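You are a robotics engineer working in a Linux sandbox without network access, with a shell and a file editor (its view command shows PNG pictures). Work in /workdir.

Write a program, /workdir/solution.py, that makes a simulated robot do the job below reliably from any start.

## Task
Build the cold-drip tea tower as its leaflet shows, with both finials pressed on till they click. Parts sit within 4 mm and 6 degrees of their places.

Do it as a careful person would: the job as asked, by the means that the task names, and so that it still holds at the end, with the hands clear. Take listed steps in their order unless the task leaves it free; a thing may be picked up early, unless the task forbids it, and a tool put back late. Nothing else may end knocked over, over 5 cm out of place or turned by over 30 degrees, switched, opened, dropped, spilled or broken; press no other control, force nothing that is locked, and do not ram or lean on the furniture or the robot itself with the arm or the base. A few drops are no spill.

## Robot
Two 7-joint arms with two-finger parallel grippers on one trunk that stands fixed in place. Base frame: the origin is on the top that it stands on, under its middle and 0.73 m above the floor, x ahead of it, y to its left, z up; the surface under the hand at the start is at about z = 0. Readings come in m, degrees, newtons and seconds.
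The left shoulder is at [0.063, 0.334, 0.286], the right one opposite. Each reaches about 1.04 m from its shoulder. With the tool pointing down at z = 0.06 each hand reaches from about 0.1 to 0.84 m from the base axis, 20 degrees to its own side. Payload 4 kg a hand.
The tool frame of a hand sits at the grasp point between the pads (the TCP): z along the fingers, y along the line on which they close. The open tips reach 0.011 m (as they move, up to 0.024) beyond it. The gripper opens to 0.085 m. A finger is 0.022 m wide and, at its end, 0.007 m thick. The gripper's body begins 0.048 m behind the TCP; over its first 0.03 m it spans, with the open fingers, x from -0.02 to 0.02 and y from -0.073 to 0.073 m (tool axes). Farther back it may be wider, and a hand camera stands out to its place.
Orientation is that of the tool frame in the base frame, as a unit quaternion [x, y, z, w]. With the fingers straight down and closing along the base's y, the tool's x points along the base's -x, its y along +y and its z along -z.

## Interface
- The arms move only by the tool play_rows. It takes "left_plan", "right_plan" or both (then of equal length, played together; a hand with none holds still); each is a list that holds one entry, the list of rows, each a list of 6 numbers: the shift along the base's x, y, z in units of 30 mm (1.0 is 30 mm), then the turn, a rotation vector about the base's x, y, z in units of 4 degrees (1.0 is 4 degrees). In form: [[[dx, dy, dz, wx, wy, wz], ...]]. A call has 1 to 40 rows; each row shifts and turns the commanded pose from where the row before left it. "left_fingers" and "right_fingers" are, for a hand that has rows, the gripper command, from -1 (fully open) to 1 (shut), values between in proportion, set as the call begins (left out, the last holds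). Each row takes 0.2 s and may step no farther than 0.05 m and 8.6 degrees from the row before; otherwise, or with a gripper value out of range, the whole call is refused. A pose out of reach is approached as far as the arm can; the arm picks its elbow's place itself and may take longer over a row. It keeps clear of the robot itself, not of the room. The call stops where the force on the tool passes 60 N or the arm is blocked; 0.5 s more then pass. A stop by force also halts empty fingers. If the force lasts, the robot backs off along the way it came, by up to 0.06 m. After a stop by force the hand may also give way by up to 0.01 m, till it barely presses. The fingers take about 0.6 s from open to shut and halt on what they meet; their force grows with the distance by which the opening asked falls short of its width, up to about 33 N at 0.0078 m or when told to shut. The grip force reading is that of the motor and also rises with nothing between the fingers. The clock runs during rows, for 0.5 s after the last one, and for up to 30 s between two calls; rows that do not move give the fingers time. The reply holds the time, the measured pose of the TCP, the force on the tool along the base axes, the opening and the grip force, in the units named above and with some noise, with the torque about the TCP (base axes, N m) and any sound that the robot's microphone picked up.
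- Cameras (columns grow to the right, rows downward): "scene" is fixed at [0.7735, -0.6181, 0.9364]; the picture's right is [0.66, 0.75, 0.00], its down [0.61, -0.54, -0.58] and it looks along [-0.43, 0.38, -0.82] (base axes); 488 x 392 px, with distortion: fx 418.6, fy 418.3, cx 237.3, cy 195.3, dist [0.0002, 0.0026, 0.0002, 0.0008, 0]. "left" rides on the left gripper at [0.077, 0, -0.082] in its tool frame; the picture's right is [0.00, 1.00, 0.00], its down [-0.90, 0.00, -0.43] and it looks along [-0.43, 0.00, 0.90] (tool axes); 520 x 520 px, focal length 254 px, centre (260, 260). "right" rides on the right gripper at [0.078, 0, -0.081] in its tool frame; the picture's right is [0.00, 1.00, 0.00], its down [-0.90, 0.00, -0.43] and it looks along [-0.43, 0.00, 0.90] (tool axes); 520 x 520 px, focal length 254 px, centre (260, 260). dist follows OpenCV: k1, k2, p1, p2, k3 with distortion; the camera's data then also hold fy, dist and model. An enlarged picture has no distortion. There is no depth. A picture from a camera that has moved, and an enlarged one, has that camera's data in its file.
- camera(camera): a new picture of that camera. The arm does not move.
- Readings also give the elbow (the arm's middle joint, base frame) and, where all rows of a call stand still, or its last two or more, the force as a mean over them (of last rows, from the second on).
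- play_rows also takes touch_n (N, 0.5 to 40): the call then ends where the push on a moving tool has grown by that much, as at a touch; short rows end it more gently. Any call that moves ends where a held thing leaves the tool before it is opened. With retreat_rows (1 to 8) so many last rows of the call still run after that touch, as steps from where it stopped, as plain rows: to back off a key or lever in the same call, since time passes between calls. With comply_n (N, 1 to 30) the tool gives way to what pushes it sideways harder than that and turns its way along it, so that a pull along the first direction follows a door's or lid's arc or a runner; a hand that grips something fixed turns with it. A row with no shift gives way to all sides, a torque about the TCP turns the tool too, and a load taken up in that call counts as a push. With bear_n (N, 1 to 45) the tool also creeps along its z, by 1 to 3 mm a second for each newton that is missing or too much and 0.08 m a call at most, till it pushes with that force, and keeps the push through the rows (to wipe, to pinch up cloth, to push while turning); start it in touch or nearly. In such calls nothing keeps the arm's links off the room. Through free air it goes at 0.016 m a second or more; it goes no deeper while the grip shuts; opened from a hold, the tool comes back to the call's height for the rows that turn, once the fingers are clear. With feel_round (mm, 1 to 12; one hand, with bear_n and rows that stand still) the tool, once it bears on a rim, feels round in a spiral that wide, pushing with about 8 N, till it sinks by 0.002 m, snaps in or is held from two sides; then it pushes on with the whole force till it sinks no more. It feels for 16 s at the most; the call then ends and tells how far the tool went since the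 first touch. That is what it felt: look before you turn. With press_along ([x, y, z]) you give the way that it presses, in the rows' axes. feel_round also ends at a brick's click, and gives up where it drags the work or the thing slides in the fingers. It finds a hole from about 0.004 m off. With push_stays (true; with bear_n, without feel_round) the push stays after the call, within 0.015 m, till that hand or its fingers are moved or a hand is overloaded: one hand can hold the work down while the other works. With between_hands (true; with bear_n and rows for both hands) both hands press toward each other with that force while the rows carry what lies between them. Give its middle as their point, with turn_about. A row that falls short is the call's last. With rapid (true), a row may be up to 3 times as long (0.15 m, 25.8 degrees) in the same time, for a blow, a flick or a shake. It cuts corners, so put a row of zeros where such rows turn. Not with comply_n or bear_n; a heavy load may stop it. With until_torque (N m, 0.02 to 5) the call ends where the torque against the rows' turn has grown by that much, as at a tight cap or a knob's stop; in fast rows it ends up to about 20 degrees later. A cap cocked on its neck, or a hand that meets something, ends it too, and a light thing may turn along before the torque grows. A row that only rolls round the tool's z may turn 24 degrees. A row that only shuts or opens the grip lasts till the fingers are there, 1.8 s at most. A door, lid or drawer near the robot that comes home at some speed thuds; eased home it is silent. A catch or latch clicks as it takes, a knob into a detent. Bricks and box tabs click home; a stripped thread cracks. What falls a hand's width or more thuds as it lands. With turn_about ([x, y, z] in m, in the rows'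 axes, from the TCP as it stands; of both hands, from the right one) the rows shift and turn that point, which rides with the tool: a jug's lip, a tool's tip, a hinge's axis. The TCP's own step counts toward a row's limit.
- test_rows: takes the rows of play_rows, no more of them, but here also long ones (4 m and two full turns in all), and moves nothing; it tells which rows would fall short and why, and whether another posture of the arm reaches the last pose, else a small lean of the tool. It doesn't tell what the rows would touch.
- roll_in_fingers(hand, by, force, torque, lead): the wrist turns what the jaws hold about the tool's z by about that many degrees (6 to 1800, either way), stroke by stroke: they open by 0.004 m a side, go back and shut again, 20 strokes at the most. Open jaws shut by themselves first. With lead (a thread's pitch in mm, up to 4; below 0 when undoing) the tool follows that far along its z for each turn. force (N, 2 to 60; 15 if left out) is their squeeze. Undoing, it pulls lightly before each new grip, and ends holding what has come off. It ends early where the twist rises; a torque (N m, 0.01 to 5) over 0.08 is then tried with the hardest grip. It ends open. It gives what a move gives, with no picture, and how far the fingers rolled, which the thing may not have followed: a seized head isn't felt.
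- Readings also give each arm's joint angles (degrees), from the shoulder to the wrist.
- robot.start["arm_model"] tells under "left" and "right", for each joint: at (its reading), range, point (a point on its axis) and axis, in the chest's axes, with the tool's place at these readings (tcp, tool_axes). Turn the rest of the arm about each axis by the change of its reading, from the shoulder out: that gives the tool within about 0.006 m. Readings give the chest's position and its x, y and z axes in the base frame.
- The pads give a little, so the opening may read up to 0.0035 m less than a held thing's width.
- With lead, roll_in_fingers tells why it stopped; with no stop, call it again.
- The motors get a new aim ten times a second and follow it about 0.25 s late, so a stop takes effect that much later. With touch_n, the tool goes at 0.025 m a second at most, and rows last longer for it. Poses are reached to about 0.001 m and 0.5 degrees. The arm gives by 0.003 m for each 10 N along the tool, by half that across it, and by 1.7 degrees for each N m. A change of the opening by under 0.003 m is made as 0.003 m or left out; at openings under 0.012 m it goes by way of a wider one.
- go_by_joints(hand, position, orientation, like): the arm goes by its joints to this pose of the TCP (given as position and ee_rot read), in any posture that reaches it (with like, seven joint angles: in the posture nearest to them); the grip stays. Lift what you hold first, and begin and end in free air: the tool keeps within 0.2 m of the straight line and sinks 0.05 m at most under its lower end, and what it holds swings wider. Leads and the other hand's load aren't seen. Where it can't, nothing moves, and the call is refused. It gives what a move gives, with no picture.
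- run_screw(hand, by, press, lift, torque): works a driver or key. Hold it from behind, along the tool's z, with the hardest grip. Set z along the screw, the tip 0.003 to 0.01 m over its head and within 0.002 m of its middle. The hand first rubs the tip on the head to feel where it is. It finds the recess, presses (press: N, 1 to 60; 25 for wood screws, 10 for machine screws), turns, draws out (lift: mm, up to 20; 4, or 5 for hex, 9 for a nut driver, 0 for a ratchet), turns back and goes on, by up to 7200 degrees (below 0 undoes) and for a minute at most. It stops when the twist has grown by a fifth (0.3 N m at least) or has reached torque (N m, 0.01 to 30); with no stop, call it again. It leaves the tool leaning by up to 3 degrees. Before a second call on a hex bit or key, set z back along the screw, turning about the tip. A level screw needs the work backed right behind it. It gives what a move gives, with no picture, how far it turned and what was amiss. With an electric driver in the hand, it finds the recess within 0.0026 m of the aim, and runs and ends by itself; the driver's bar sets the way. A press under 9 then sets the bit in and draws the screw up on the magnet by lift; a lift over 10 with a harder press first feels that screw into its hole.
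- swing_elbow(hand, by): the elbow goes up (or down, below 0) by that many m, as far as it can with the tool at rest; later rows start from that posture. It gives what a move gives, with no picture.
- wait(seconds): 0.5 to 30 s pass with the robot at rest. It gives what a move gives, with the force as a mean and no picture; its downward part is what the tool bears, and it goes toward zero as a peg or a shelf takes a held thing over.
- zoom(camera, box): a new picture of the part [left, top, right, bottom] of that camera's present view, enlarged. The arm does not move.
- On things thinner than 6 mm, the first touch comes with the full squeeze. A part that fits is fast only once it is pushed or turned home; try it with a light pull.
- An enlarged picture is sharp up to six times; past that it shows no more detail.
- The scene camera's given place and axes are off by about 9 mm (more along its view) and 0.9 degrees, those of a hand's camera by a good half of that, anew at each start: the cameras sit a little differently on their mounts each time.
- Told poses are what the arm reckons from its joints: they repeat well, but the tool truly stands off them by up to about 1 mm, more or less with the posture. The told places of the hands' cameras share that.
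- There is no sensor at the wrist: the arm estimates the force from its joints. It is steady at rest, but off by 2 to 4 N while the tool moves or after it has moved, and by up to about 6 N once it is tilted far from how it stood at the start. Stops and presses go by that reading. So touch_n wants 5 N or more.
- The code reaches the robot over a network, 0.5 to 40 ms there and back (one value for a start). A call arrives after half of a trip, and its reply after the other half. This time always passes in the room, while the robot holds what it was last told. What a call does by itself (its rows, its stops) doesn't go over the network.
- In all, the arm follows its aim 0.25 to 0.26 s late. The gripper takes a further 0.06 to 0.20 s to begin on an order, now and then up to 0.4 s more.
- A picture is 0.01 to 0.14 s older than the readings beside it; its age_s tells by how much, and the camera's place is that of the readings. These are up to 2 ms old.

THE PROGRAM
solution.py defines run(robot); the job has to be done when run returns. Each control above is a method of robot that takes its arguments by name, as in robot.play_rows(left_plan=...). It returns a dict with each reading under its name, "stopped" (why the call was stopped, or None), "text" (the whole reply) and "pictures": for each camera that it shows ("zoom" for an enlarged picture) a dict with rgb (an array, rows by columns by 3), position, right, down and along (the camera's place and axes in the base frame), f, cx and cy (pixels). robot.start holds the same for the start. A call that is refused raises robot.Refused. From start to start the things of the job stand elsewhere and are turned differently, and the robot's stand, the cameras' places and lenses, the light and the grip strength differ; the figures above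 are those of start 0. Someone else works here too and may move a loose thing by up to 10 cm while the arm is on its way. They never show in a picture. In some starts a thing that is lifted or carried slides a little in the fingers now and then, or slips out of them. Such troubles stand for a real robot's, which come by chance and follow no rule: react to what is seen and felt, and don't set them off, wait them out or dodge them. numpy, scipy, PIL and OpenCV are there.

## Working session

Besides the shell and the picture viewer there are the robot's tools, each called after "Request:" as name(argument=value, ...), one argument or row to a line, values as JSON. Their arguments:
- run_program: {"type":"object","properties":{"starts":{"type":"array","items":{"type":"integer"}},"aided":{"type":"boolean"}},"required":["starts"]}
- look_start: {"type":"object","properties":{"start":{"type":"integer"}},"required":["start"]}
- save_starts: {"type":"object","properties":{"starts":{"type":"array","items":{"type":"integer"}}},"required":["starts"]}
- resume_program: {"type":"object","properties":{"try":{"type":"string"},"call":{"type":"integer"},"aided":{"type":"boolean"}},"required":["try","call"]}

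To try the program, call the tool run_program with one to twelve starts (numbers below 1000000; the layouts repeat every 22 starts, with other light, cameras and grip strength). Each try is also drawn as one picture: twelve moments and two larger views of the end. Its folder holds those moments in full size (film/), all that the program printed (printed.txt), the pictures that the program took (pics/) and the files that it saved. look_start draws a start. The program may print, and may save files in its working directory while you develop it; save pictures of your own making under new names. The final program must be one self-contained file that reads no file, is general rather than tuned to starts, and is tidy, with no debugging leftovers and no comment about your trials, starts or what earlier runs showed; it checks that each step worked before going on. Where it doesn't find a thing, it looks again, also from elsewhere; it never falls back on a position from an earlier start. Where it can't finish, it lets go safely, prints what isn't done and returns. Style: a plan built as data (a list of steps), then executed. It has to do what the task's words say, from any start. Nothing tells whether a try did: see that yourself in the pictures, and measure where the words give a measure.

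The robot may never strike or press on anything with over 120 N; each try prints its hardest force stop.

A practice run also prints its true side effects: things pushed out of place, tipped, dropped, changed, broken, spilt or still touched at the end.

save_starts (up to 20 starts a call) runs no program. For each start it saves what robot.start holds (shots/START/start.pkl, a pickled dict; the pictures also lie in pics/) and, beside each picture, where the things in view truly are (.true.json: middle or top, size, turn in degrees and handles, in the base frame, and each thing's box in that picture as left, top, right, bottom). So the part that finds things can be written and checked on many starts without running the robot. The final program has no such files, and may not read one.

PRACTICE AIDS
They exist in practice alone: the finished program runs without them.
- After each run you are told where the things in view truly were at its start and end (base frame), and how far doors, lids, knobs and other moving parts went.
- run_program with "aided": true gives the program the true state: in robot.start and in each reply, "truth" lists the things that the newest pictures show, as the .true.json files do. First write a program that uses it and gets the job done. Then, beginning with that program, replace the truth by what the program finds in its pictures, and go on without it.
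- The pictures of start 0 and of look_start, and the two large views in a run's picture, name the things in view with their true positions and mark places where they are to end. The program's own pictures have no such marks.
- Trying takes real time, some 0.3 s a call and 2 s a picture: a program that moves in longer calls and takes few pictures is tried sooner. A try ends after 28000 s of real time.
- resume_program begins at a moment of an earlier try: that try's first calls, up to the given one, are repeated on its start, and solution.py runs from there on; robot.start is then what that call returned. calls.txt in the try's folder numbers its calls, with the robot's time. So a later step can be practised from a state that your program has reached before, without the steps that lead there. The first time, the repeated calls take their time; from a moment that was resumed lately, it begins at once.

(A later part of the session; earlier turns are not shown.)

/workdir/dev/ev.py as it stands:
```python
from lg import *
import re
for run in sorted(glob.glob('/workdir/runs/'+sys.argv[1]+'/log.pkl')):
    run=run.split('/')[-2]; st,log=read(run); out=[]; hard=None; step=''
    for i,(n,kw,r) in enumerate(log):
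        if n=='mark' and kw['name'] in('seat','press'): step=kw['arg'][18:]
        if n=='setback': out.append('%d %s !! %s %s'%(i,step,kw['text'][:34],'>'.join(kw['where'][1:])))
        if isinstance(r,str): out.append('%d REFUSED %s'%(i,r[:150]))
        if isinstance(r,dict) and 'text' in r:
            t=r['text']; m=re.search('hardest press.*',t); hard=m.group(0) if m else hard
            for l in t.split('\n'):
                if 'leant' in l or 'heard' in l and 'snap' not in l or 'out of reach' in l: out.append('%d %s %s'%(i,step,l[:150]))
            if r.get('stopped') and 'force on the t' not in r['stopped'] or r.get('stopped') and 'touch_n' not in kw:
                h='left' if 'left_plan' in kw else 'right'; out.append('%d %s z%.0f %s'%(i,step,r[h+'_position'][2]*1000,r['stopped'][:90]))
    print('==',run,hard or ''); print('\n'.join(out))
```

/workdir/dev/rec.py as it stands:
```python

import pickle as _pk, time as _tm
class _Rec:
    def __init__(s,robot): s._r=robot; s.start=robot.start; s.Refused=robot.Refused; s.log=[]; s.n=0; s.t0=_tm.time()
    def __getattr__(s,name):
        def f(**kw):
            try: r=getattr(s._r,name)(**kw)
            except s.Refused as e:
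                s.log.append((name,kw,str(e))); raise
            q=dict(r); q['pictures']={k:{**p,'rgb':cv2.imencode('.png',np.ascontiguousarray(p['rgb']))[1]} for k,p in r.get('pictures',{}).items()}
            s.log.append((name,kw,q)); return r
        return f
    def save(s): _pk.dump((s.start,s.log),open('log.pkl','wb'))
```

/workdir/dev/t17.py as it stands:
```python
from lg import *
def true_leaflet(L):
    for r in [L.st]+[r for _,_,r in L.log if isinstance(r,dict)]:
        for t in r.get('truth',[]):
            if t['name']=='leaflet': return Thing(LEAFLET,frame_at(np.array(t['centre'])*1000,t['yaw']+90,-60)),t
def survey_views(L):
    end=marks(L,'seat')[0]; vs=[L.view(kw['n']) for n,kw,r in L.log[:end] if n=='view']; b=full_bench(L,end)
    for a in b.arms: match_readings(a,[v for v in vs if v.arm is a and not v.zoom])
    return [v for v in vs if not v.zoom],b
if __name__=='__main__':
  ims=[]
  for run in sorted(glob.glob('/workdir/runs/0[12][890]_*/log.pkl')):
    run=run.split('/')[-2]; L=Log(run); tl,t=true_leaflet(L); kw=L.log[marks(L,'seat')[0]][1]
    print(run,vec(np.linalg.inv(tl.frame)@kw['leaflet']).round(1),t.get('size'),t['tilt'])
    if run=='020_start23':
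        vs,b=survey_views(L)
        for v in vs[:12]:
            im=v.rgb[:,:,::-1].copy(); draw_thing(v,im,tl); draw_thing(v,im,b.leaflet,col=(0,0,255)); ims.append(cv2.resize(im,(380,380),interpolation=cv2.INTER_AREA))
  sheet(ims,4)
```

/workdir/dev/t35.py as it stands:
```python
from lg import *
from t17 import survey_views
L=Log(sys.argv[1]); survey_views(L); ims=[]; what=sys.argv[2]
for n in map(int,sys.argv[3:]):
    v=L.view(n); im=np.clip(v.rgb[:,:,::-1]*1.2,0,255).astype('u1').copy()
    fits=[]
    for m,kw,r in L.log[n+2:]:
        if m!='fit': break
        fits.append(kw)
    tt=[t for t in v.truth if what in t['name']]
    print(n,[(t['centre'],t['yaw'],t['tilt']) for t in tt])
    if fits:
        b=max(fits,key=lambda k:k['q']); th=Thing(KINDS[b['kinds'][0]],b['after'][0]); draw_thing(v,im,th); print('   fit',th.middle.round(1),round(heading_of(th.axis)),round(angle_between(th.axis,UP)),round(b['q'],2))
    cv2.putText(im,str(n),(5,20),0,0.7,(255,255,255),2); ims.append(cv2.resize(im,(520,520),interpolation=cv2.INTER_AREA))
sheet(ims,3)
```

Request:
run_program(
  starts=[22,24,26,28],
  aided=true,
)

```text
start 22: the program ran to its end; ended at 396 s after 230 calls; force stops 0; side effects: tower post on the floor; picture: runs/026_start22/film.png
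truly, at the start (base frame, m): tower base middle [0.293, -0.177, 0.02], turned 139.0 degrees; drip flask middle [0.172, -0.319, 0.04], turned -37.0 degrees; walnut column middle [0.653, -0.323, 0.067], turned 124.0 degrees; brass column middle [0.595, -0.363, 0.059], turned 124.0 degrees; tower shelf middle [0.487, -0.435, 0.021], turned 136.0 degrees; walnut column middle [0.611, -0.261, 0.067], turned 124.0 degrees; brass column middle [0.553, -0.301, 0.059], turned 124.0 degrees; tower shelf middle [0.425, -0.5, 0.021], turned 136.0 degrees; short brew glass middle [0.112, -0.12, 0.032], turned -90.0 degrees; leaf basket middle [0.209, 0.097, 0.024], turned 168.0 degrees; tall water glass middle [0.361, -0.381, 0.044], turned -46.0 degrees; tank lid middle [0.146, -0.023, 0.009], turned 76.0 degrees; drip needle middle [0.546, -0.227, 0.071], turned 124.0 degrees; tower finial middle [0.445, -0.157, 0.011], turned 50.0 degrees; tower finial middle [0.505, -0.121, 0.011], turned 25.0 degrees; shelf rest middle [0.456, -0.468, 0.008], turned 136.0 degrees
truly, at the end (base frame, m): tower base middle [0.293, -0.177, 0.02], turned 139.0 degrees; drip flask middle [0.293, -0.177, 0.056], turned -111.0 degrees; walnut column middle [1.257, -0.27, -0.72], turned 122.0 degrees; brass column middle [0.595, -0.363, 0.059], turned 124.0 degrees; tower shelf middle [0.487, -0.435, 0.021], turned 136.0 degrees; walnut column middle [0.338, -0.216, 0.083], turned 110.0 degrees; brass column middle [0.553, -0.301, 0.059], turned 124.0 degrees; tower shelf middle [0.425, -0.5, 0.021], turned 136.0 degrees; short brew glass middle [0.112, -0.12, 0.032], turned -90.0 degrees; leaf basket middle [0.209, 0.097, 0.024], turned 168.0 degrees; tall water glass middle [0.361, -0.381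, 0.044], turned -46.0 degrees; tank lid middle [0.146, -0.023, 0.009], turned 76.0 degrees; drip needle middle [0.546, -0.227, 0.071], turned 124.0 degrees; tower finial middle [0.445, -0.157, 0.011], turned 50.0 degrees; tower finial middle [0.505, -0.121, 0.011], turned 25.0 degrees; leaflet middle [0.184, -0.623, 0.133], turned 120.0 degrees
panel 2: seat the flask: the flask is not where it was
dropped flask
panel 2: seat the flask: the flask is not where it was
dropped walnut column
panel 2: seat the walnut column (first): the walnut column is not where it was
dropped walnut column
panel 2: seat the walnut column (second): the walnut column is not where it was
panel 2: seat the walnut column (second): the walnut column cannot be reached
panel 2: seat the walnut column (second): the walnut column cannot be reached
panel 2: seat the walnut column (second): the walnut column cannot be reached
panel 2: seat the walnut column (second): the walnut column cannot be reached
panel 2: seat the walnut column (second): the walnut column cannot be reached
panel 2: seat the walnut column (second): the walnut column cannot be reached
panel 2: seat the walnut column (second): the walnut column cannot be reached
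panel 2: seat the walnut column (second): the walnut column cannot be reached
panel 2: seat the walnut column (second): the walnut column cannot be reached
panel 2: seat the walnut column (second): the walnut column cannot be reached
panel 2: seat the walnut column (second): the walnut column cannot be reached
Not done: panel 2: seat the walnut column (second); panel 3: seat the shelf; panel 4: seat the brew glass; panel 4: seat the leaf basket; panel 5: seat the brass column (first); panel 5: seat the brass column (second); panel 6: seat the shelf; panel 6: seat the finial (first); panel 6: press the finial (first); panel 6: seat the finial (second); panel 6: press the finial (second); panel 7: seat the water glass; panel 8: seat the lid; panel 8: seat the drip needle
t 396.2 real 359

start 24: the program ran to its end; ended at 566 s after 351 calls; force stops 0; side effects: none; picture: runs/026_start24/film.png
truly, at the start (base frame, m): tower base middle [0.32, 0.11, 0.02], turned 180.0 degrees; drip flask middle [0.158, 0.264, 0.04], turned -155.0 degrees; walnut column middle [0.685, 0.266, 0.067], turned 178.0 degrees; brass column middle [0.683, 0.196, 0.059], turned 178.0 degrees; tower shelf middle [0.574, 0.087, 0.021], turned 169.0 degrees; walnut column middle [0.61, 0.268, 0.067], turned 178.0 degrees; brass column middle [0.608, 0.198, 0.059], turned 178.0 degrees; tower shelf middle [0.556, -0.001, 0.021], turned 169.0 degrees; short brew glass middle [0.174, -0.105, 0.032], turned -96.0 degrees; leaf basket middle [0.407, 0.232, 0.024], turned -144.0 degrees; tall water glass middle [0.279, -0.018, 0.044], turned 8.0 degrees; tank lid middle [0.305, 0.253, 0.009], turned 11.0 degrees; drip needle middle [0.544, 0.235, 0.071], turned 178.0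 degrees; tower finial middle [0.1, 0.088, 0.011], turned 165.0 degrees; tower finial middle [0.411, 0.313, 0.011], turned -131.0 degrees; leaflet middle [0.488, -0.249, 0.133], turned -160.0 degrees
truly, at the end (base frame, m): tower base middle [0.32, 0.11, 0.02], turned 180.0 degrees; drip flask middle [0.32, 0.111, 0.056], turned 134.0 degrees; walnut column middle [0.685, 0.267, 0.067], turned 178.0 degrees; brass column middle [0.683, 0.196, 0.059], turned 179.0 degrees; tower shelf middle [0.574, 0.087, 0.021], turned 169.0 degrees; walnut column middle [0.141, 0.322, 0.01], turned -53.0 degrees; brass column middle [0.608, 0.198, 0.059], turned 179.0 degrees; tower shelf middle [0.556, -0.001, 0.021], turned 169.0 degrees; short brew glass middle [0.174, -0.105, 0.032], turned -96.0 degrees; leaf basket middle [0.407, 0.232, 0.024], turned -144.0 degrees; tall water glass middle [0.279, -0.018, 0.044], turned 8.0 degrees; tank lid middle [0.305, 0.253, 0.009], turned 11.0 degrees; drip needle middle [0.544, 0.235, 0.071], turned 179.0 degrees; tower finial middle [0.101, 0.092, 0.011], turned 96.0 degrees; tower finial middle [0.411, 0.313, 0.011], turned -131.0 degrees; leaflet middle [0.488, -0.249, 0.133], turned -160.0 degrees
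panel 2: seat the flask: the flask is not where it was
dropped flask
panel 2: seat the flask: the flask is not where it was
dropped walnut column
panel 2: seat the walnut column (first): the walnut column is not where it was
panel 2: seat the walnut column (first): the walnut column is not where it was
panel 2: seat the walnut column (first): the left hand was held up: out of reach
panel 2: seat the walnut column (first): the left hand was held up: out of reach
panel 2: seat the walnut column (first): the left hand was held up: out of reach
panel 2: seat the walnut column (first): the left hand was held up: out of reach
panel 2: seat the walnut column (first): the left hand was held up: out of reach
panel 2: seat the walnut column (first): the left hand was held up: out of reach
panel 2: seat the walnut column (first): the left hand was held up: out of reach
panel 2: seat the walnut column (first): the left hand was held up: out of reach
panel 2: seat the walnut column (first): the walnut column is not where it was
panel 2: seat the walnut column (first): the walnut column cannot be reached
Not done: panel 2: seat the walnut column (first); panel 2: seat the walnut column (second); panel 3: seat the shelf; panel 4: seat the brew glass; panel 4: seat the leaf basket; panel 5: seat the brass column (first); panel 5: seat the brass column (second); panel 6: seat the shelf; panel 6: seat the finial (first); panel 6: press the finial (first); panel 6: seat the finial (second); panel 6: press the finial (second); panel 7: seat the water glass; panel 8: seat the lid; panel 8: seat the drip needle
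t 565.9 real 613

start 26: the program ran to its end; ended at 712 s after 443 calls; force stops 0; side effects: none; picture: runs/026_start26/film.png
truly, at the start (base frame, m): tower base middle [0.301, -0.134, 0.02], turned -116.0 degrees; drip flask middle [0.149, 0.077, 0.04], turned 0.0 degrees; walnut column middle [0.651, -0.218, 0.067], turned 130.0 degrees; brass column middle [0.597, -0.263, 0.059], turned 130.0 degrees; tower shelf middle [0.47, -0.271, 0.021], turned 122.0 degrees; walnut column middle [0.602, -0.16, 0.067], turned 130.0 degrees; brass column middle [0.549, -0.206, 0.059], turned 130.0 degrees; tower shelf middle [0.394, -0.319, 0.021], turned 122.0 degrees; short brew glass middle [0.184, 0.246, 0.032], turned 38.0 degrees; leaf basket middle [0.286, 0.071, 0.024], turned 75.0 degrees; tall water glass middle [0.114, -0.118, 0.044], turned -144.0 degrees; tank lid middle [0.403, 0.038, 0.009], turned -46.0 degrees; drip needle middle [0.533, -0.133, 0.071], turned 130.0 degrees; tower finial middle [0.51, -0.052, 0.011], turned 60.0 degrees; tower finial middle [0.166, 0.169, 0.011], turned 84.0 degrees; leaflet middle [0.317, -0.553, 0.133], turned 126.0 degrees
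truly, at the end (base frame, m): tower base middle [0.301, -0.134, 0.02], turned -116.0 degrees; drip flask middle [0.302, -0.134, 0.056], turned -41.0 degrees; walnut column middle [0.328, -0.08, 0.083], turned 127.0 degrees; brass column middle [0.275, -0.189, 0.18], turned -154.0 degrees; tower shelf middle [0.301, -0.134, 0.122], turned -116.0 degrees; walnut column middle [0.275, -0.188, 0.083], turned -138.0 degrees; brass column middle [0.498, -0.216, 0.008], turned -124.0 degrees; tower shelf middle [0.394, -0.319, 0.021], turned 122.0 degrees; short brew glass middle [0.3, -0.135, 0.145], turned 139.0 degrees; leaf basket middle [0.3, -0.134, 0.163], turned -88.0 degrees; tall water glass middle [0.114, -0.118, 0.044], turned -144.0 degrees; tank lid middle [0.403, 0.038, 0.009], turned -46.0 degrees; drip needle middle [0.538, -0.129, 0.071], turned 130.0 degrees; tower finial middle [0.51, -0.052, 0.011], turned 60.0 degrees; tower finial middle [0.163, 0.17, 0.011], turned 154.0 degrees; leaflet middle [0.317, -0.553, 0.133], turned 126.0 degrees
dropped flask
panel 2: seat the flask: the flask is not where it was
dropped walnut column
panel 2: seat the walnut column (first): the walnut column is not where it was
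dropped walnut column
panel 2: seat the walnut column (second): the walnut column is not where it was
dropped brew glass
panel 4: seat the brew glass: the brew glass is not where it was
dropped leaf basket
panel 4: seat the leaf basket: the leaf basket is not where it was
dropped brass column
panel 5: seat the brass column (first): the brass column is not where it was
panel 5: seat the brass column (second): the brass column is not where it was
dropped brass column
panel 5: seat the brass column (second): the brass column is not where it was
panel 5: seat the brass column (second): the brass column cannot be reached
panel 5: seat the brass column (second): the brass column cannot be reached
panel 5: seat the brass column (second): the brass column cannot be reached
panel 5: seat the brass column (second): the brass column cannot be reached
panel 5: seat the brass column (second): the brass column cannot be reached
panel 5: seat the brass column (second): the brass column cannot be reached
panel 5: seat the brass column (second): the brass column cannot be reached
panel 5: seat the brass column (second): the brass column cannot be reached
panel 5: seat the brass column (second): the brass column cannot be reached
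panel 5: seat the brass column (second): the brass column cannot be reached
Not done: panel 5: seat the brass column (second); panel 6: seat the shelf; panel 6: seat the finial (first); panel 6: press the finial (first); panel 6: seat the finial (second); panel 6: press the finial (second); panel 7: seat the water glass; panel 8: seat the lid; panel 8: seat the drip needle
t 711.9 real 744

start 28: the program ran to its end; ended at 1292 s after 790 calls; force stops 0; side effects: none; picture: runs/026_start28/film.png
truly, at the start (base frame, m): tower base middle [0.35, 0.115, 0.02], turned -175.0 degrees; drip flask middle [0.109, 0.008, 0.04], turned -106.0 degrees; walnut column middle [0.644, 0.307, 0.067], turned 172.0 degrees; brass column middle [0.634, 0.238, 0.059], turned 172.0 degrees; tower shelf middle [0.56, 0.15, 0.021], turned -169.0 degrees; walnut column middle [0.57, 0.318, 0.067], turned 172.0 degrees; brass column middle [0.559, 0.248, 0.059], turned 172.0 degrees; tower shelf middle [0.577, 0.062, 0.021], turned -169.0 degrees; short brew glass middle [0.195, -0.002, 0.032], turned 37.0 degrees; leaf basket middle [0.105, 0.142, 0.024], turned 172.0 degrees; tall water glass middle [0.295, -0.041, 0.044], turned -67.0 degrees; tank lid middle [0.111, -0.172, 0.009], turned -114.0 degrees; drip needle middle [0.5, 0.293, 0.071], turned 172.0 degrees; tower finial middle [0.355, 0.305, 0.011], turned -97.0 degrees; tower finial middle [0.184, 0.268, 0.011], turned -12.0 degrees; leaflet middle [0.452, -0.273, 0.133], turned -172.0 degrees
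truly, at the end (base frame, m): tower base middle [0.35, 0.115, 0.02], turned -175.0 degrees; drip flask middle [0.351, 0.115, 0.056], turned -71.0 degrees; walnut column middle [0.41, 0.12, 0.083], turned 139.0 degrees; brass column middle [0.29, 0.11, 0.18], turned -126.0 degrees; tower shelf middle [0.349, 0.115, 0.217], turned -175.0 degrees; walnut column middle [0.291, 0.11, 0.083], turned 142.0 degrees; brass column middle [0.41, 0.12, 0.18], turned -158.0 degrees; tower shelf middle [0.351, 0.116, 0.122], turned -175.0 degrees; short brew glass middle [0.35, 0.116, 0.145], turned 171.0 degrees; leaf basket middle [0.35, 0.117, 0.163], turned -83.0 degrees; tall water glass middle [0.349, 0.115, 0.252], turned -36.0 degrees; tank lid middle [0.348, 0.114, 0.299], turned 161.0 degrees; drip needle middle [0.349, 0.114, 0.277], turned 143.0 degrees; tower finial middle [0.29, 0.11, 0.236], turned 63.0 degrees; tower finial middle [0.41, 0.12, 0.236], turned 161.0 degrees; leaflet middle [0.452, -0.273, 0.133], turned -172.0 degrees
dropped flask
panel 2: seat the flask: the flask is not where it was
dropped walnut column
panel 2: seat the walnut column (first): the walnut column is not where it was
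dropped walnut column
panel 2: seat the walnut column (second): the walnut column is not where it was
dropped brew glass
panel 4: seat the brew glass: the brew glass is not where it was
panel 4: seat the brew glass: the brew glass cannot be seated as it was held
dropped leaf basket
panel 4: seat the leaf basket: the leaf basket is not where it was
panel 4: seat the leaf basket: the leaf basket is not where it was
dropped brass column
panel 5: seat the brass column (first): the brass column is not where it was
dropped brass column
panel 5: seat the brass column (second): the brass column is not where it was
panel 6: seat the finial (second): the finial is not where it was
dropped water glass
panel 7: seat the water glass: the water glass is not where it was
dropped drip needle
panel 8: seat the drip needle: the drip needle is not where it was
The tower is built.
t 1291.5 real 1418
```

```bash
cd /workdir/dev; sed -i 's/a.mount=info\[.mount.\]$/a.mount=info["mount"]; a.datum=info.get("datum",a.datum); a.camera=info.get("camera",a.camera)/' lg.py; grep -n "a.mount=info" lg.py | cut -c1-200; python ev.py '026*' | cut -c1-150 | uniq -f3 -c | cut -c1-170
```

```text
24:        name,kw,r=s.log[n]; s.state(n); a=s.arms[kw['camera']]; info=s.log[n+1][1]; a.mount=info["mount"]; a.datum=info.get("datum",a.datum); a.camera=info.get("camera",a.camera)
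      1 == 026_start22 
      1 120 flask !! the flask is not where it was fetch>_pick>pick>take_hold>sight
      1 160 flask !! the flask is not where it was fetch>_pick>check_hold
      1 270 walnut column (first) !! the walnut column is not where it  fetch>_pick>check_hold
      1 390 walnut column (second) !! the walnut column is not where it  fetch>_pick>check_hold
      1 393 walnut column (second) heard: thud, thud, thud, thud
     11 455 walnut column (second) !! the walnut column cannot be reache fetch>shift
      1 == 026_start24 
      1 114 flask !! the flask is not where it was fetch>_pick>pick>take_hold>sight
      1 155 flask !! the flask is not where it was fetch>_pick>check_hold
      1 291 walnut column (first) !! the walnut column is not where it  fetch>_pick>check_hold
      1 333 walnut column (first) !! the walnut column is not where it  fetch>_pick>pick>take_hold>sight
      1 545 walnut column (first) !! the left hand was held up: out of  <genexpr>>offer>slide>arrive
      1 551 walnut column (first) !! the left hand was held up: out of  <genexpr>>offer>line_up>overlook>go>arrive
      1 584 walnut column (first) !! the left hand was held up: out of  <genexpr>>offer>slide>arrive
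      1 590 walnut column (first) !! the left hand was held up: out of  <genexpr>>offer>line_up>overlook>go>arrive
      1 623 walnut column (first) !! the left hand was held up: out of  <genexpr>>offer>slide>arrive
      1 629 walnut column (first) !! the left hand was held up: out of  <genexpr>>offer>line_up>overlook>go>arrive
      1 662 walnut column (first) !! the left hand was held up: out of  <genexpr>>offer>slide>arrive
      1 668 walnut column (first) !! the left hand was held up: out of  <genexpr>>offer>line_up>overlook>go>arrive
      1 939 walnut column (first) heard: thud
      1 962 walnut column (first) !! the walnut column is not where it  inspect
      1 1009 walnut column (first) !! the walnut column cannot be reache fetch>shift
      1 == 026_start26 
      1 141 flask !! the flask is not where it was fetch>_pick>check_hold
      1 250 walnut column (first) !! the walnut column is not where it  fetch>_pick>check_hold
      1 370 walnut column (second) !! the walnut column is not where it  fetch>_pick>check_hold
      1 548 brew glass !! the brew glass is not where it was fetch>_pick>check_hold
      1 647 leaf basket !! the leaf basket is not where it wa fetch>_pick>check_hold
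      1 746 brass column (first) !! the brass column is not where it w fetch>_pick>check_hold
      1 858 brass column (second) z159 stopped in row 8 (right hand): the held thing left the tool; the commanded pose is now the
      1 860 brass column (second) !! the brass column is not where it w fetch>_pick>pick>rise>slide>arrive>check_hold
      1 919 brass column (second) !! the brass column is not where it w fetch>_pick>check_hold
     10 966 brass column (second) !! the brass column cannot be reached fetch>shift
      1 == 026_start28 
      1 132 flask !! the flask is not where it was fetch>_pick>check_hold
      1 241 walnut column (first) !! the walnut column is not where it  fetch>_pick>check_hold
      1 366 walnut column (second) !! the walnut column is not where it  fetch>_pick>check_hold
      1 542 brew glass !! the brew glass is not where it was fetch>_pick>check_hold
      1 660 brew glass !! the brew glass cannot be seated as <genexpr>>offer>line_up
      1 796 leaf basket !! the leaf basket is not where it wa fetch>_pick>check_hold
      1 822 leaf basket !! the leaf basket is not where it wa fetch>_pick>pick>take_hold>sight
      1 914 brass column (first) !! the brass column is not where it w fetch>_pick>check_hold
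      1 1032 brass column (second) !! the brass column is not where it w fetch>_pick>check_hold
      1 1444 finial (second) z162 stopped in row 4 (right hand): the held thing left the tool; the commanded pose is now the
      1 1446 finial (second) !! the finial is not where it was fetch>shift>put_down>go>arrive>check_hold
      1 1641 water glass !! the water glass is not where it wa fetch>_pick>check_hold
      1 1788 drip needle !! the drip needle is not where it wa fetch>_pick>check_hold
```

```bash
cd /workdir/dev; python lg.py 026_start22 106 122 | cut -c1-170; python lg.py 026_start24 100 116 | cut -c1-170;  python lg.py 025_start22 104 118 | cut -c1-170
```

```text
106    fit get_ready leaflet 1 q 0.61 [ 0. -0.  0.] [0. 0. 0.]
107 ## search 
108 ## seat panel 2: seat the flask
109 ## pick 
110 play l 6 {'fingers': -0.79} t137 [ 175.3 -315.9  161.1   15.1   30. ] o76.3 f [1. 1. 1.] q3 -2  
111 zoom left [162, 83, 336, 257]
113    fit sight flask 1 q 0.61 [ 0.3 -0.2  0. ] [0. 0. 0.]
114 camera left 
116 play l 8 {'touch_n': 8} t139 [ 175.7 -317.1  124.6   15.1   30. ] o76.3 f [-1.  2.  2.] q3 -3  
117 zoom left [155, 118, 337, 300]
119    fit sight flask 1 q 0.23 [4.6 4.7 0. ] [0. 0. 0.]
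120 !! {'text': 'the flask is not where it was', 'where': ['seat', 'fetch', '_pick', 'pick', 'take_hold', 'sight']}
121 ## recover the flask is not where it was
100    fit get_ready leaflet 1 q 0.56 [-0.  0.  0.] [ 0. -0.  0.]
101 ## search 
102 ## seat panel 2: seat the flask
103 ## pick 
104 play l 24  t128 [221.6 674.4 429.2  65.1  -0.1] o85.2 f [-0.  2.  0.] q3 54  
105 go_b l 0  t132 [221.7 674.7 429.3  65.   -0.1] o85.2 f [-1. -0. -0.] q3 6  
106 play r 23 {'fingers': -0.79} t137 [160.2 264.9 158.7 -14.9  30. ] o76.4 f [-1.  2.  0.] q3 -4  
107 zoom right [170, 78, 343, 251]
109    fit sight flask 1 q 0.65 [-0.2 -0.3  0. ] [0. 0. 0.]
110 play r 7 {'touch_n': 8} t139 [160.7 264.3 123.7 -14.9  30.2] o76.0 f [-0.  1.  1.] q3 -5  
111 zoom right [167, 111, 345, 289]
113    fit sight flask 1 q 0.14 [2.7 0.1 0. ] [0. 0. 0.]
114 !! {'text': 'the flask is not where it was', 'where': ['seat', 'fetch', '_pick', 'pick', 'take_hold', 'sight']}
115 ## recover the flask is not where it was
104    fit get_ready leaflet 1 q 0.65 [ 0. -0.  0.] [-0.  0. -0.]
105 ## search 
106 ## pick 
107 play l 6 {'fingers': -0.79} t138 [ 175.5 -317.1  160.5   14.8   29.8] o76.3 f [0. 1. 1.] q3 -2  
108 zoom left [161, 85, 335, 259]
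110    fit sight flask 1 q 0.64 [0.6 0.6 0. ] [0. 0. 0.]
111 play l 8 {'touch_n': 8} t141 [ 175.5 -316.4  124.    14.9   29.9] o76.3 f [ 0. -1.  3.] q3 -3  
112 zoom left [156, 118, 338, 300]
114    fit sight flask 1 q 0.62 [-0.8 -0.1  0. ] [0. 0. 0.]
115 play l 1  t142 [ 175.8 -316.4  124.1   14.9   29.9] o76.3 f [ 0. -0.  3.] q3 -3  
116 play l 14 {'touch_n': 8} t145 [ 175.  -316.5   53.3   14.9   29.9] o76.3 f [-2.  0.  2.] q3 -3  
117 zoom left [121, 204, 365, 448]
```

```bash
cd /workdir/dev; python t35.py 026_start22 flask 111 117 | grep -v fit; python lg.py 026_start24 292 560 | grep -vE "fit (sight|fit_held|line_up) " | cut -c1-220 | head -120
```

```text
111 [([0.172, -0.319, 0.04], -37.0, 0)]
117 [([0.231, -0.29, 0.04], -41.0, 0)]
292 ## recover the walnut column is not where it was
293 ## search 
294 play l 24 {'fingers': -1.0} t312 [618.4 192.2 253.3 -81.6  29.6] o85.2 f [ 0. -0.  1.] q3 -22  
295 camera left 
297 play l 13 {'fingers': -1.0} t316 [483.4 282.6 234.1  -6.4 -14.7] o85.2 f [-0. -0.  0.] q3 -22  
298 camera left 
300 play l 4 {'fingers': -1.0} t317 [547.5 275.7 277.8  -6.3  -0.2] o85.2 f [0. 2. 1.] q3 -20  
301 camera left 
303 play l 12 {'fingers': -1.0} t320 [635.8 340.2 253.9  68.7  30.3] o85.2 f [-0. -2.  1.] q3 -9  
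304 camera left 
306    fit fit_tumbled walnut column 1 q 0.66 [ 5.6  1.4 -1. ] [-0.  -2.3 -0. ]
307    fit fit_tumbled walnut column 1 q 0.78 [ 4.4  1.2 -1.1] [-0.1 -2.1 -0. ]
308    fit fit_tumbled walnut column 1 q 0.65 [-0.3  0.7 -4.2] [-0. -2.  0.]
309    fit fit_tumbled walnut column 1 q 0.56 [-5.1 -0.3 -2.7] [-0.3 -2.1  0. ]
310    fit fit_tumbled walnut column 1 q 0.68 [-3.7  0.  -2.2] [-0.2 -2.1 -0. ]
311    fit fit_tumbled walnut column 1 q 0.80 [-7.2 -0.3 -5.8] [-0.1 -2.2  0. ]
312    fit fit_tumbled walnut column 1 q 0.78 [ 0.  0. -0.] [ 0. -0. -0.]
313    fit fit_tumbled walnut column 1 q 0.67 [ 7.3  0.9 -1.6] [-0.8 -3.7  0. ]
314    fit fit_tumbled walnut column 1 q 0.78 [ 4.9  0.8 -2.3] [-0.9 -3.6 -0. ]
315    fit fit_tumbled walnut column 1 q 0.65 [-0.   0.5 -5.2] [-0.8 -3.5  0. ]
316    fit fit_tumbled walnut column 1 q 0.54 [-5.   1.3  1. ] [ 0.5 -3.8 -0. ]
317    fit fit_tumbled walnut column 1 q 0.68 [-5.3  1.2 -1. ] [ 0.6 -3.5 -0. ]
318    fit fit_tumbled walnut column 1 q 0.71 [-2.2  1.3  0.7] [ 0.5 -3.6 -0. ]
319    fit fit_tumbled walnut column 1 q 0.78 [0. 0. 0.] [ 0. -0. -0.]
320    fit fit_tumbled walnut column 1 q 0.64 [ 0.2  1.7 -4.2] [ 0.6 -2.6 -0. ]
321    fit fit_tumbled walnut column 1 q 0.78 [4.9 2.2 0.9] [ 0.6 -2.4  0. ]
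322    fit fit_tumbled walnut column 1 q 0.78 [-6.   0.7 -7.7] [ 0.6 -2.4  0. ]
323    fit fit_tumbled walnut column 1 q 0.55 [-0.5 -0.4  3.5] [-0.8 -2.4  0. ]
324    fit fit_tumbled walnut column 1 q 0.67 [-3.7 -0.6 -0.1] [-0.9 -2.3  0. ]
325    fit fit_tumbled walnut column 1 q 0.72 [-0.5 -0.   2.1] [-0.9 -2.4  0. ]
326    fit fit_tumbled walnut column 1 q 0.78 [-0. -0.  0.] [-0.  0. -0.]
327 ## seat panel 2: seat the walnut column (first)
328 ## pick 
329 play l 27 {'fingers': 0.11} t333 [687.4 264.6 175.4 -75.   15. ] o37.6 f [-1.  0.  2.] q3 -20  
330 zoom left [186, 163, 326, 303]
333 !! {'text': 'the walnut column is not where it was', 'where': ['seat', 'fetch', '_pick', 'pick', 'take_hold', 'sight']}
334 ## recover the walnut column is not where it was
335 ## search 
336 play l 6 {'fingers': -1.0} t335 [665.7 193.2 253.3 254.6  30.3] o85.2 f [-1. -1. -0.] q3 -20  
337 camera left 
339 play l 16 {'fingers': -1.0} t339 [562.9 280.1 233.9  -5.8 -15.3] o85.2 f [-1. -0.  0.] q3 -14  
340 camera left 
342 play l 4 {'fingers': -1.0} t340 [628.  273.  278.1  -5.5  -0.1] o85.2 f [ 1. -1.  1.] q3 -10  
343 camera left 
345 play l 12 {'fingers': -1.0} t343 [689.3 275.6 264.7  69.5  15. ] o85.2 f [-0.  0.  0.] q3 -1  
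346 camera left 
348    fit fit_tumbled walnut column 1 q 0.41 [ 2.8  6.6 -1.4] [ 4.7 -1.1  0. ]
349    fit fit_tumbled walnut column 1 q 0.50 [-2.4 -1.   1.8] [-1.8  5.7 -0. ]
350    fit fit_tumbled walnut column 1 q 0.59 [0.5 1.3 0.4] [-0.6  4.5  0. ]
351    fit fit_tumbled walnut column 1 q 0.47 [ 4.3  2.3 -7.5] [ 0.   3.8 -0. ]
352    fit fit_tumbled walnut column 1 q 0.47 [ 2.7  2.8 -8.4] [1.3 5.2 0. ]
353    fit fit_tumbled walnut column 1 q 0.60 [ 6.6  2.4 -2.2] [ 0.7  4.2 -0. ]
354    fit fit_tumbled walnut column 1 q 0.61 [ 0.   0.1 -0.6] [-0.3 -0.1  0. ]
355    fit fit_tumbled walnut column 1 q 0.44 [ 1.4  5.9 -0.6] [ 3.7  0.7 -0.1]
356    fit fit_tumbled walnut column 1 q 0.50 [-2.   0.3  1.9] [-0.4  5.3 -0. ]
357    fit fit_tumbled walnut column 1 q 0.57 [0.9 1.5 1.7] [0.7 3.8 0. ]
358    fit fit_tumbled walnut column 1 q 0.47 [ 4.5  0.6 -7.5] [-1.3  3.8  0. ]
359    fit fit_tumbled walnut column 1 q 0.59 [ -3.   -0.5 -10.9] [-0.7  3.8  0. ]
360    fit fit_tumbled walnut column 1 q 0.61 [ 6.9  1.6 -3. ] [-1.   4.  -0.1]
361    fit fit_tumbled walnut column 1 q 0.60 [-0.2  0.1 -0.4] [-0.3 -0.1  0. ]
362    fit fit_tumbled walnut column 1 q 0.42 [ 2.4  6.3 -1.4] [ 4.9 -1.1  0. ]
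363    fit fit_tumbled walnut column 1 q 0.50 [-2.9 -1.4  1.9] [-1.6  5.7 -0. ]
364    fit fit_tumbled walnut column 1 q 0.57 [ 0.2 -0.2  1.9] [-0.6  4.2  0. ]
365    fit fit_tumbled walnut column 1 q 0.50 [ 0.9  1.  -9.2] [-0.2  3.2 -0. ]
366    fit fit_tumbled walnut column 1 q 0.59 [ -3.4   0.1 -11.3] [0.5 4.2 0. ]
367    fit fit_tumbled walnut column 1 q 0.60 [ 6.2  1.4 -2. ] [ 0.4  4.1 -0. ]
368    fit fit_tumbled walnut column 1 q 0.60 [-0.3  0.  -0.4] [-0.2 -0.2  0. ]
369    fit fit_tumbled walnut column 1 q 0.44 [ 2.1  4.7 -2.1] [3.2 0.5 0. ]
370    fit fit_tumbled walnut column 1 q 0.49 [5.5 0.1 5.7] [-0.5  3.9 -0. ]
371    fit fit_tumbled walnut column 1 q 0.57 [1.5 0.4 0.4] [-0.   3.8  0. ]
372    fit fit_tumbled walnut column 1 q 0.44 [10.5  1.5 -2.4] [-0.6  3.  -0. ]
373    fit fit_tumbled walnut column 1 q 0.50 [  1.    1.1 -11.4] [0.6 5.7 0. ]
374    fit fit_tumbled walnut column 1 q 0.57 [ 8.   1.  -1.3] [0.2 3.7 0. ]
375    fit fit_tumbled walnut column 1 q 0.59 [ 0.1  0.8 -0.8] [ 0.3 -0.1  0. ]
376 ## seat panel 2: seat the walnut column (first)
377 ## shift 
378 ## pick 
379 play l 10 {'fingers': 0.11} t355 [618.7 271.6 160.6   6.5   0. ] o38.4 f [0. 1. 1.] q3 -8  
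380 zoom left [192, 147, 320, 275]
382    fit fit_tumbled walnut column 1 q 0.73 [-2.1 -0.5 -7.2] [-0.6 -5.3 -0. ]
383    fit fit_tumbled walnut column 1 q 0.86 [-0.2 -0.5 -1.2] [-0.5 -0.7  0. ]
384    fit fit_tumbled walnut column 1 q 0.75 [-7.3 -1.5 -7.5] [-0.5 -1.4  0. ]
385    fit fit_tumbled walnut column 1 q 0.61 [-3.7 -2.3  4.5] [ 0.7 -4.7 -0. ]
386    fit fit_tumbled walnut column 1 q 0.69 [ 3.3 -1.1  2.9] [ 0.5  0.1 -0. ]
387    fit fit_tumbled walnut column 1 q 0.87 [ 6.9 -0.5  7.5] [ 0.4 -1.4 -0. ]
388    fit fit_tumbled walnut column 1 q 0.86 [-0.1 -0.  -0.3] [ 0. -0. -0.]
389 camera left 
391    fit <genexpr> brass column 1 q 0.77 [-1.5  0.9  0. ] [0. 0. 0.]
392    fit <genexpr> brass column 1 q 0.74 [-2.2 -1.9  0. ] [0. 0. 0.]
393    fit <genexpr> drip needle 1 q 0.43 [2.1 0.3 0. ] [0. 0. 0.]
394    fit <genexpr> drip needle 1 q 0.43 [-0.7  5.4  0. ] [0. 0. 0.]
395 zoom left [230, 292, 358, 420]
398 play l 13 {'touch_n': 8} t358 [618.8 270.2  95.    6.8   0.8] o38.4 f [0. 2. 1.] q3 -7  
399 zoom left [183, 164, 327, 308]
401    fit fit_tumbled walnut column 1 q 0.87 [0.1 0.1 1. ] [-0.   0.2  0. ]
402 play l 1  t359 [619.4 271.   96.5   6.8   0.8] o38.4 f [0. 1. 1.] q3 -7  
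403 play l 10 {'touch_n': 8} t362 [619.1 270.6  45.9   7.3   0.8] o38.4 f [ 1. -0.  2.] q3 -8  
404 zoom left [178, 199, 339, 360]
406    fit fit_tumbled walnut column 1 q 0.88 [-1.2 -0.3 -0.5] [0.  0.3 0. ]
407 play l 1  t363 [618.2 270.6  45.3   7.3   0.4] o38.4 f [1. 0. 2.] q3 -8  
408 play l 1 {'fingers': 1.0} t364 [618.2 269.8  46.3   7.3   0. ] o20.0 f [ 1. -1.  2.] q3 -8  
409 play l 6  t366 [618.1 270.6  95.3   7.3   0.1] o20.0 f [0. 0. 1.] q3 -8  
410 ## put_down 
411 play l 35  t374 [404.8 -77.6  73.7 209.8  41.1] o20.0 f [-3.  0.  2.] q3 -29  
412 go_b l 0  t376 [404.5 -77.6  73.2 209.5  41.2] o20.0 f [-1. -1.  1.] q3 -1  
413 ## lower 
414 play l 18 {'touch_n': 8} t380 [404.6 -77.9  24.9 210.   40.9] o20.0 f [-3. -1. -0.] q3 -0 stopped in row 18 (left hand): the force on the to 
415 wait r 0 {'seconds': 1} t381 [ 429.  -237.6  430.1   14.3   -0.3] o76.4 f [-1. -0. -0.] q3 1  
416 ## let_go 
417 play l 1 {'fingers': 0.11} t383 [404.7 -77.9  24.8 210.   40.9] o38.0 f [-3. -2. -1.] q3 -0  
418 play l 5  t384 [404.7 -77.2  64.6 210.   41. ] o38.0 f [-3. -2.  0.] q3 -1  
419 ## pick 
420 play l 21 {'fingers': 0.11} t390 [424.9 -66.1 160.7 210.  -41.8] o38.0 f [ 1.  1. -0.] q3 -32  
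421 go_b l 0  t393 [424.8 -65.9 160.7 210.  -41.9] o38.0 f [ 1. -1.  0.] q3 -3  
422 zoom left [180, 242, 330, 392]
426 ## pick 
427 play l 2 {'fingers': 0.11} t394 [428.5 -72.7 159.9 210.  -42.2] o38.0 f [1. 2. 0.] q3 -3  
428 zoom left [180, 243, 330, 393]
432 camera left 
434    fit <genexpr> water glass 1 q 0.48 [ 1.3 -2.3  0. ] [0. 0. 0.]
```

```bash
cd /workdir/dev; wc -l src/*; cat mk.sh; ls /workdir /workdir/tries 2>/dev/null | head -100
```

```text
   144 src/10_head.py
   191 src/20_parts.py
   271 src/30_arm.py
   357 src/40_bench.py
   326 src/50_view.py
   176 src/55_find.py
    69 src/60_rig.py
   494 src/70_job.py
  2028 total
#!/bin/bash
cd /workdir; cat dev/src/[1-7]*.py > solution.py; [ "$1" = final ] || cat dev/rec.py dev/tail.py >> solution.py; python -c "import ast;ast.parse(open('solution.py').read())"; wc -l solution.py
/workdir:
dev
pics
runs
shots
solution.py
start0
```

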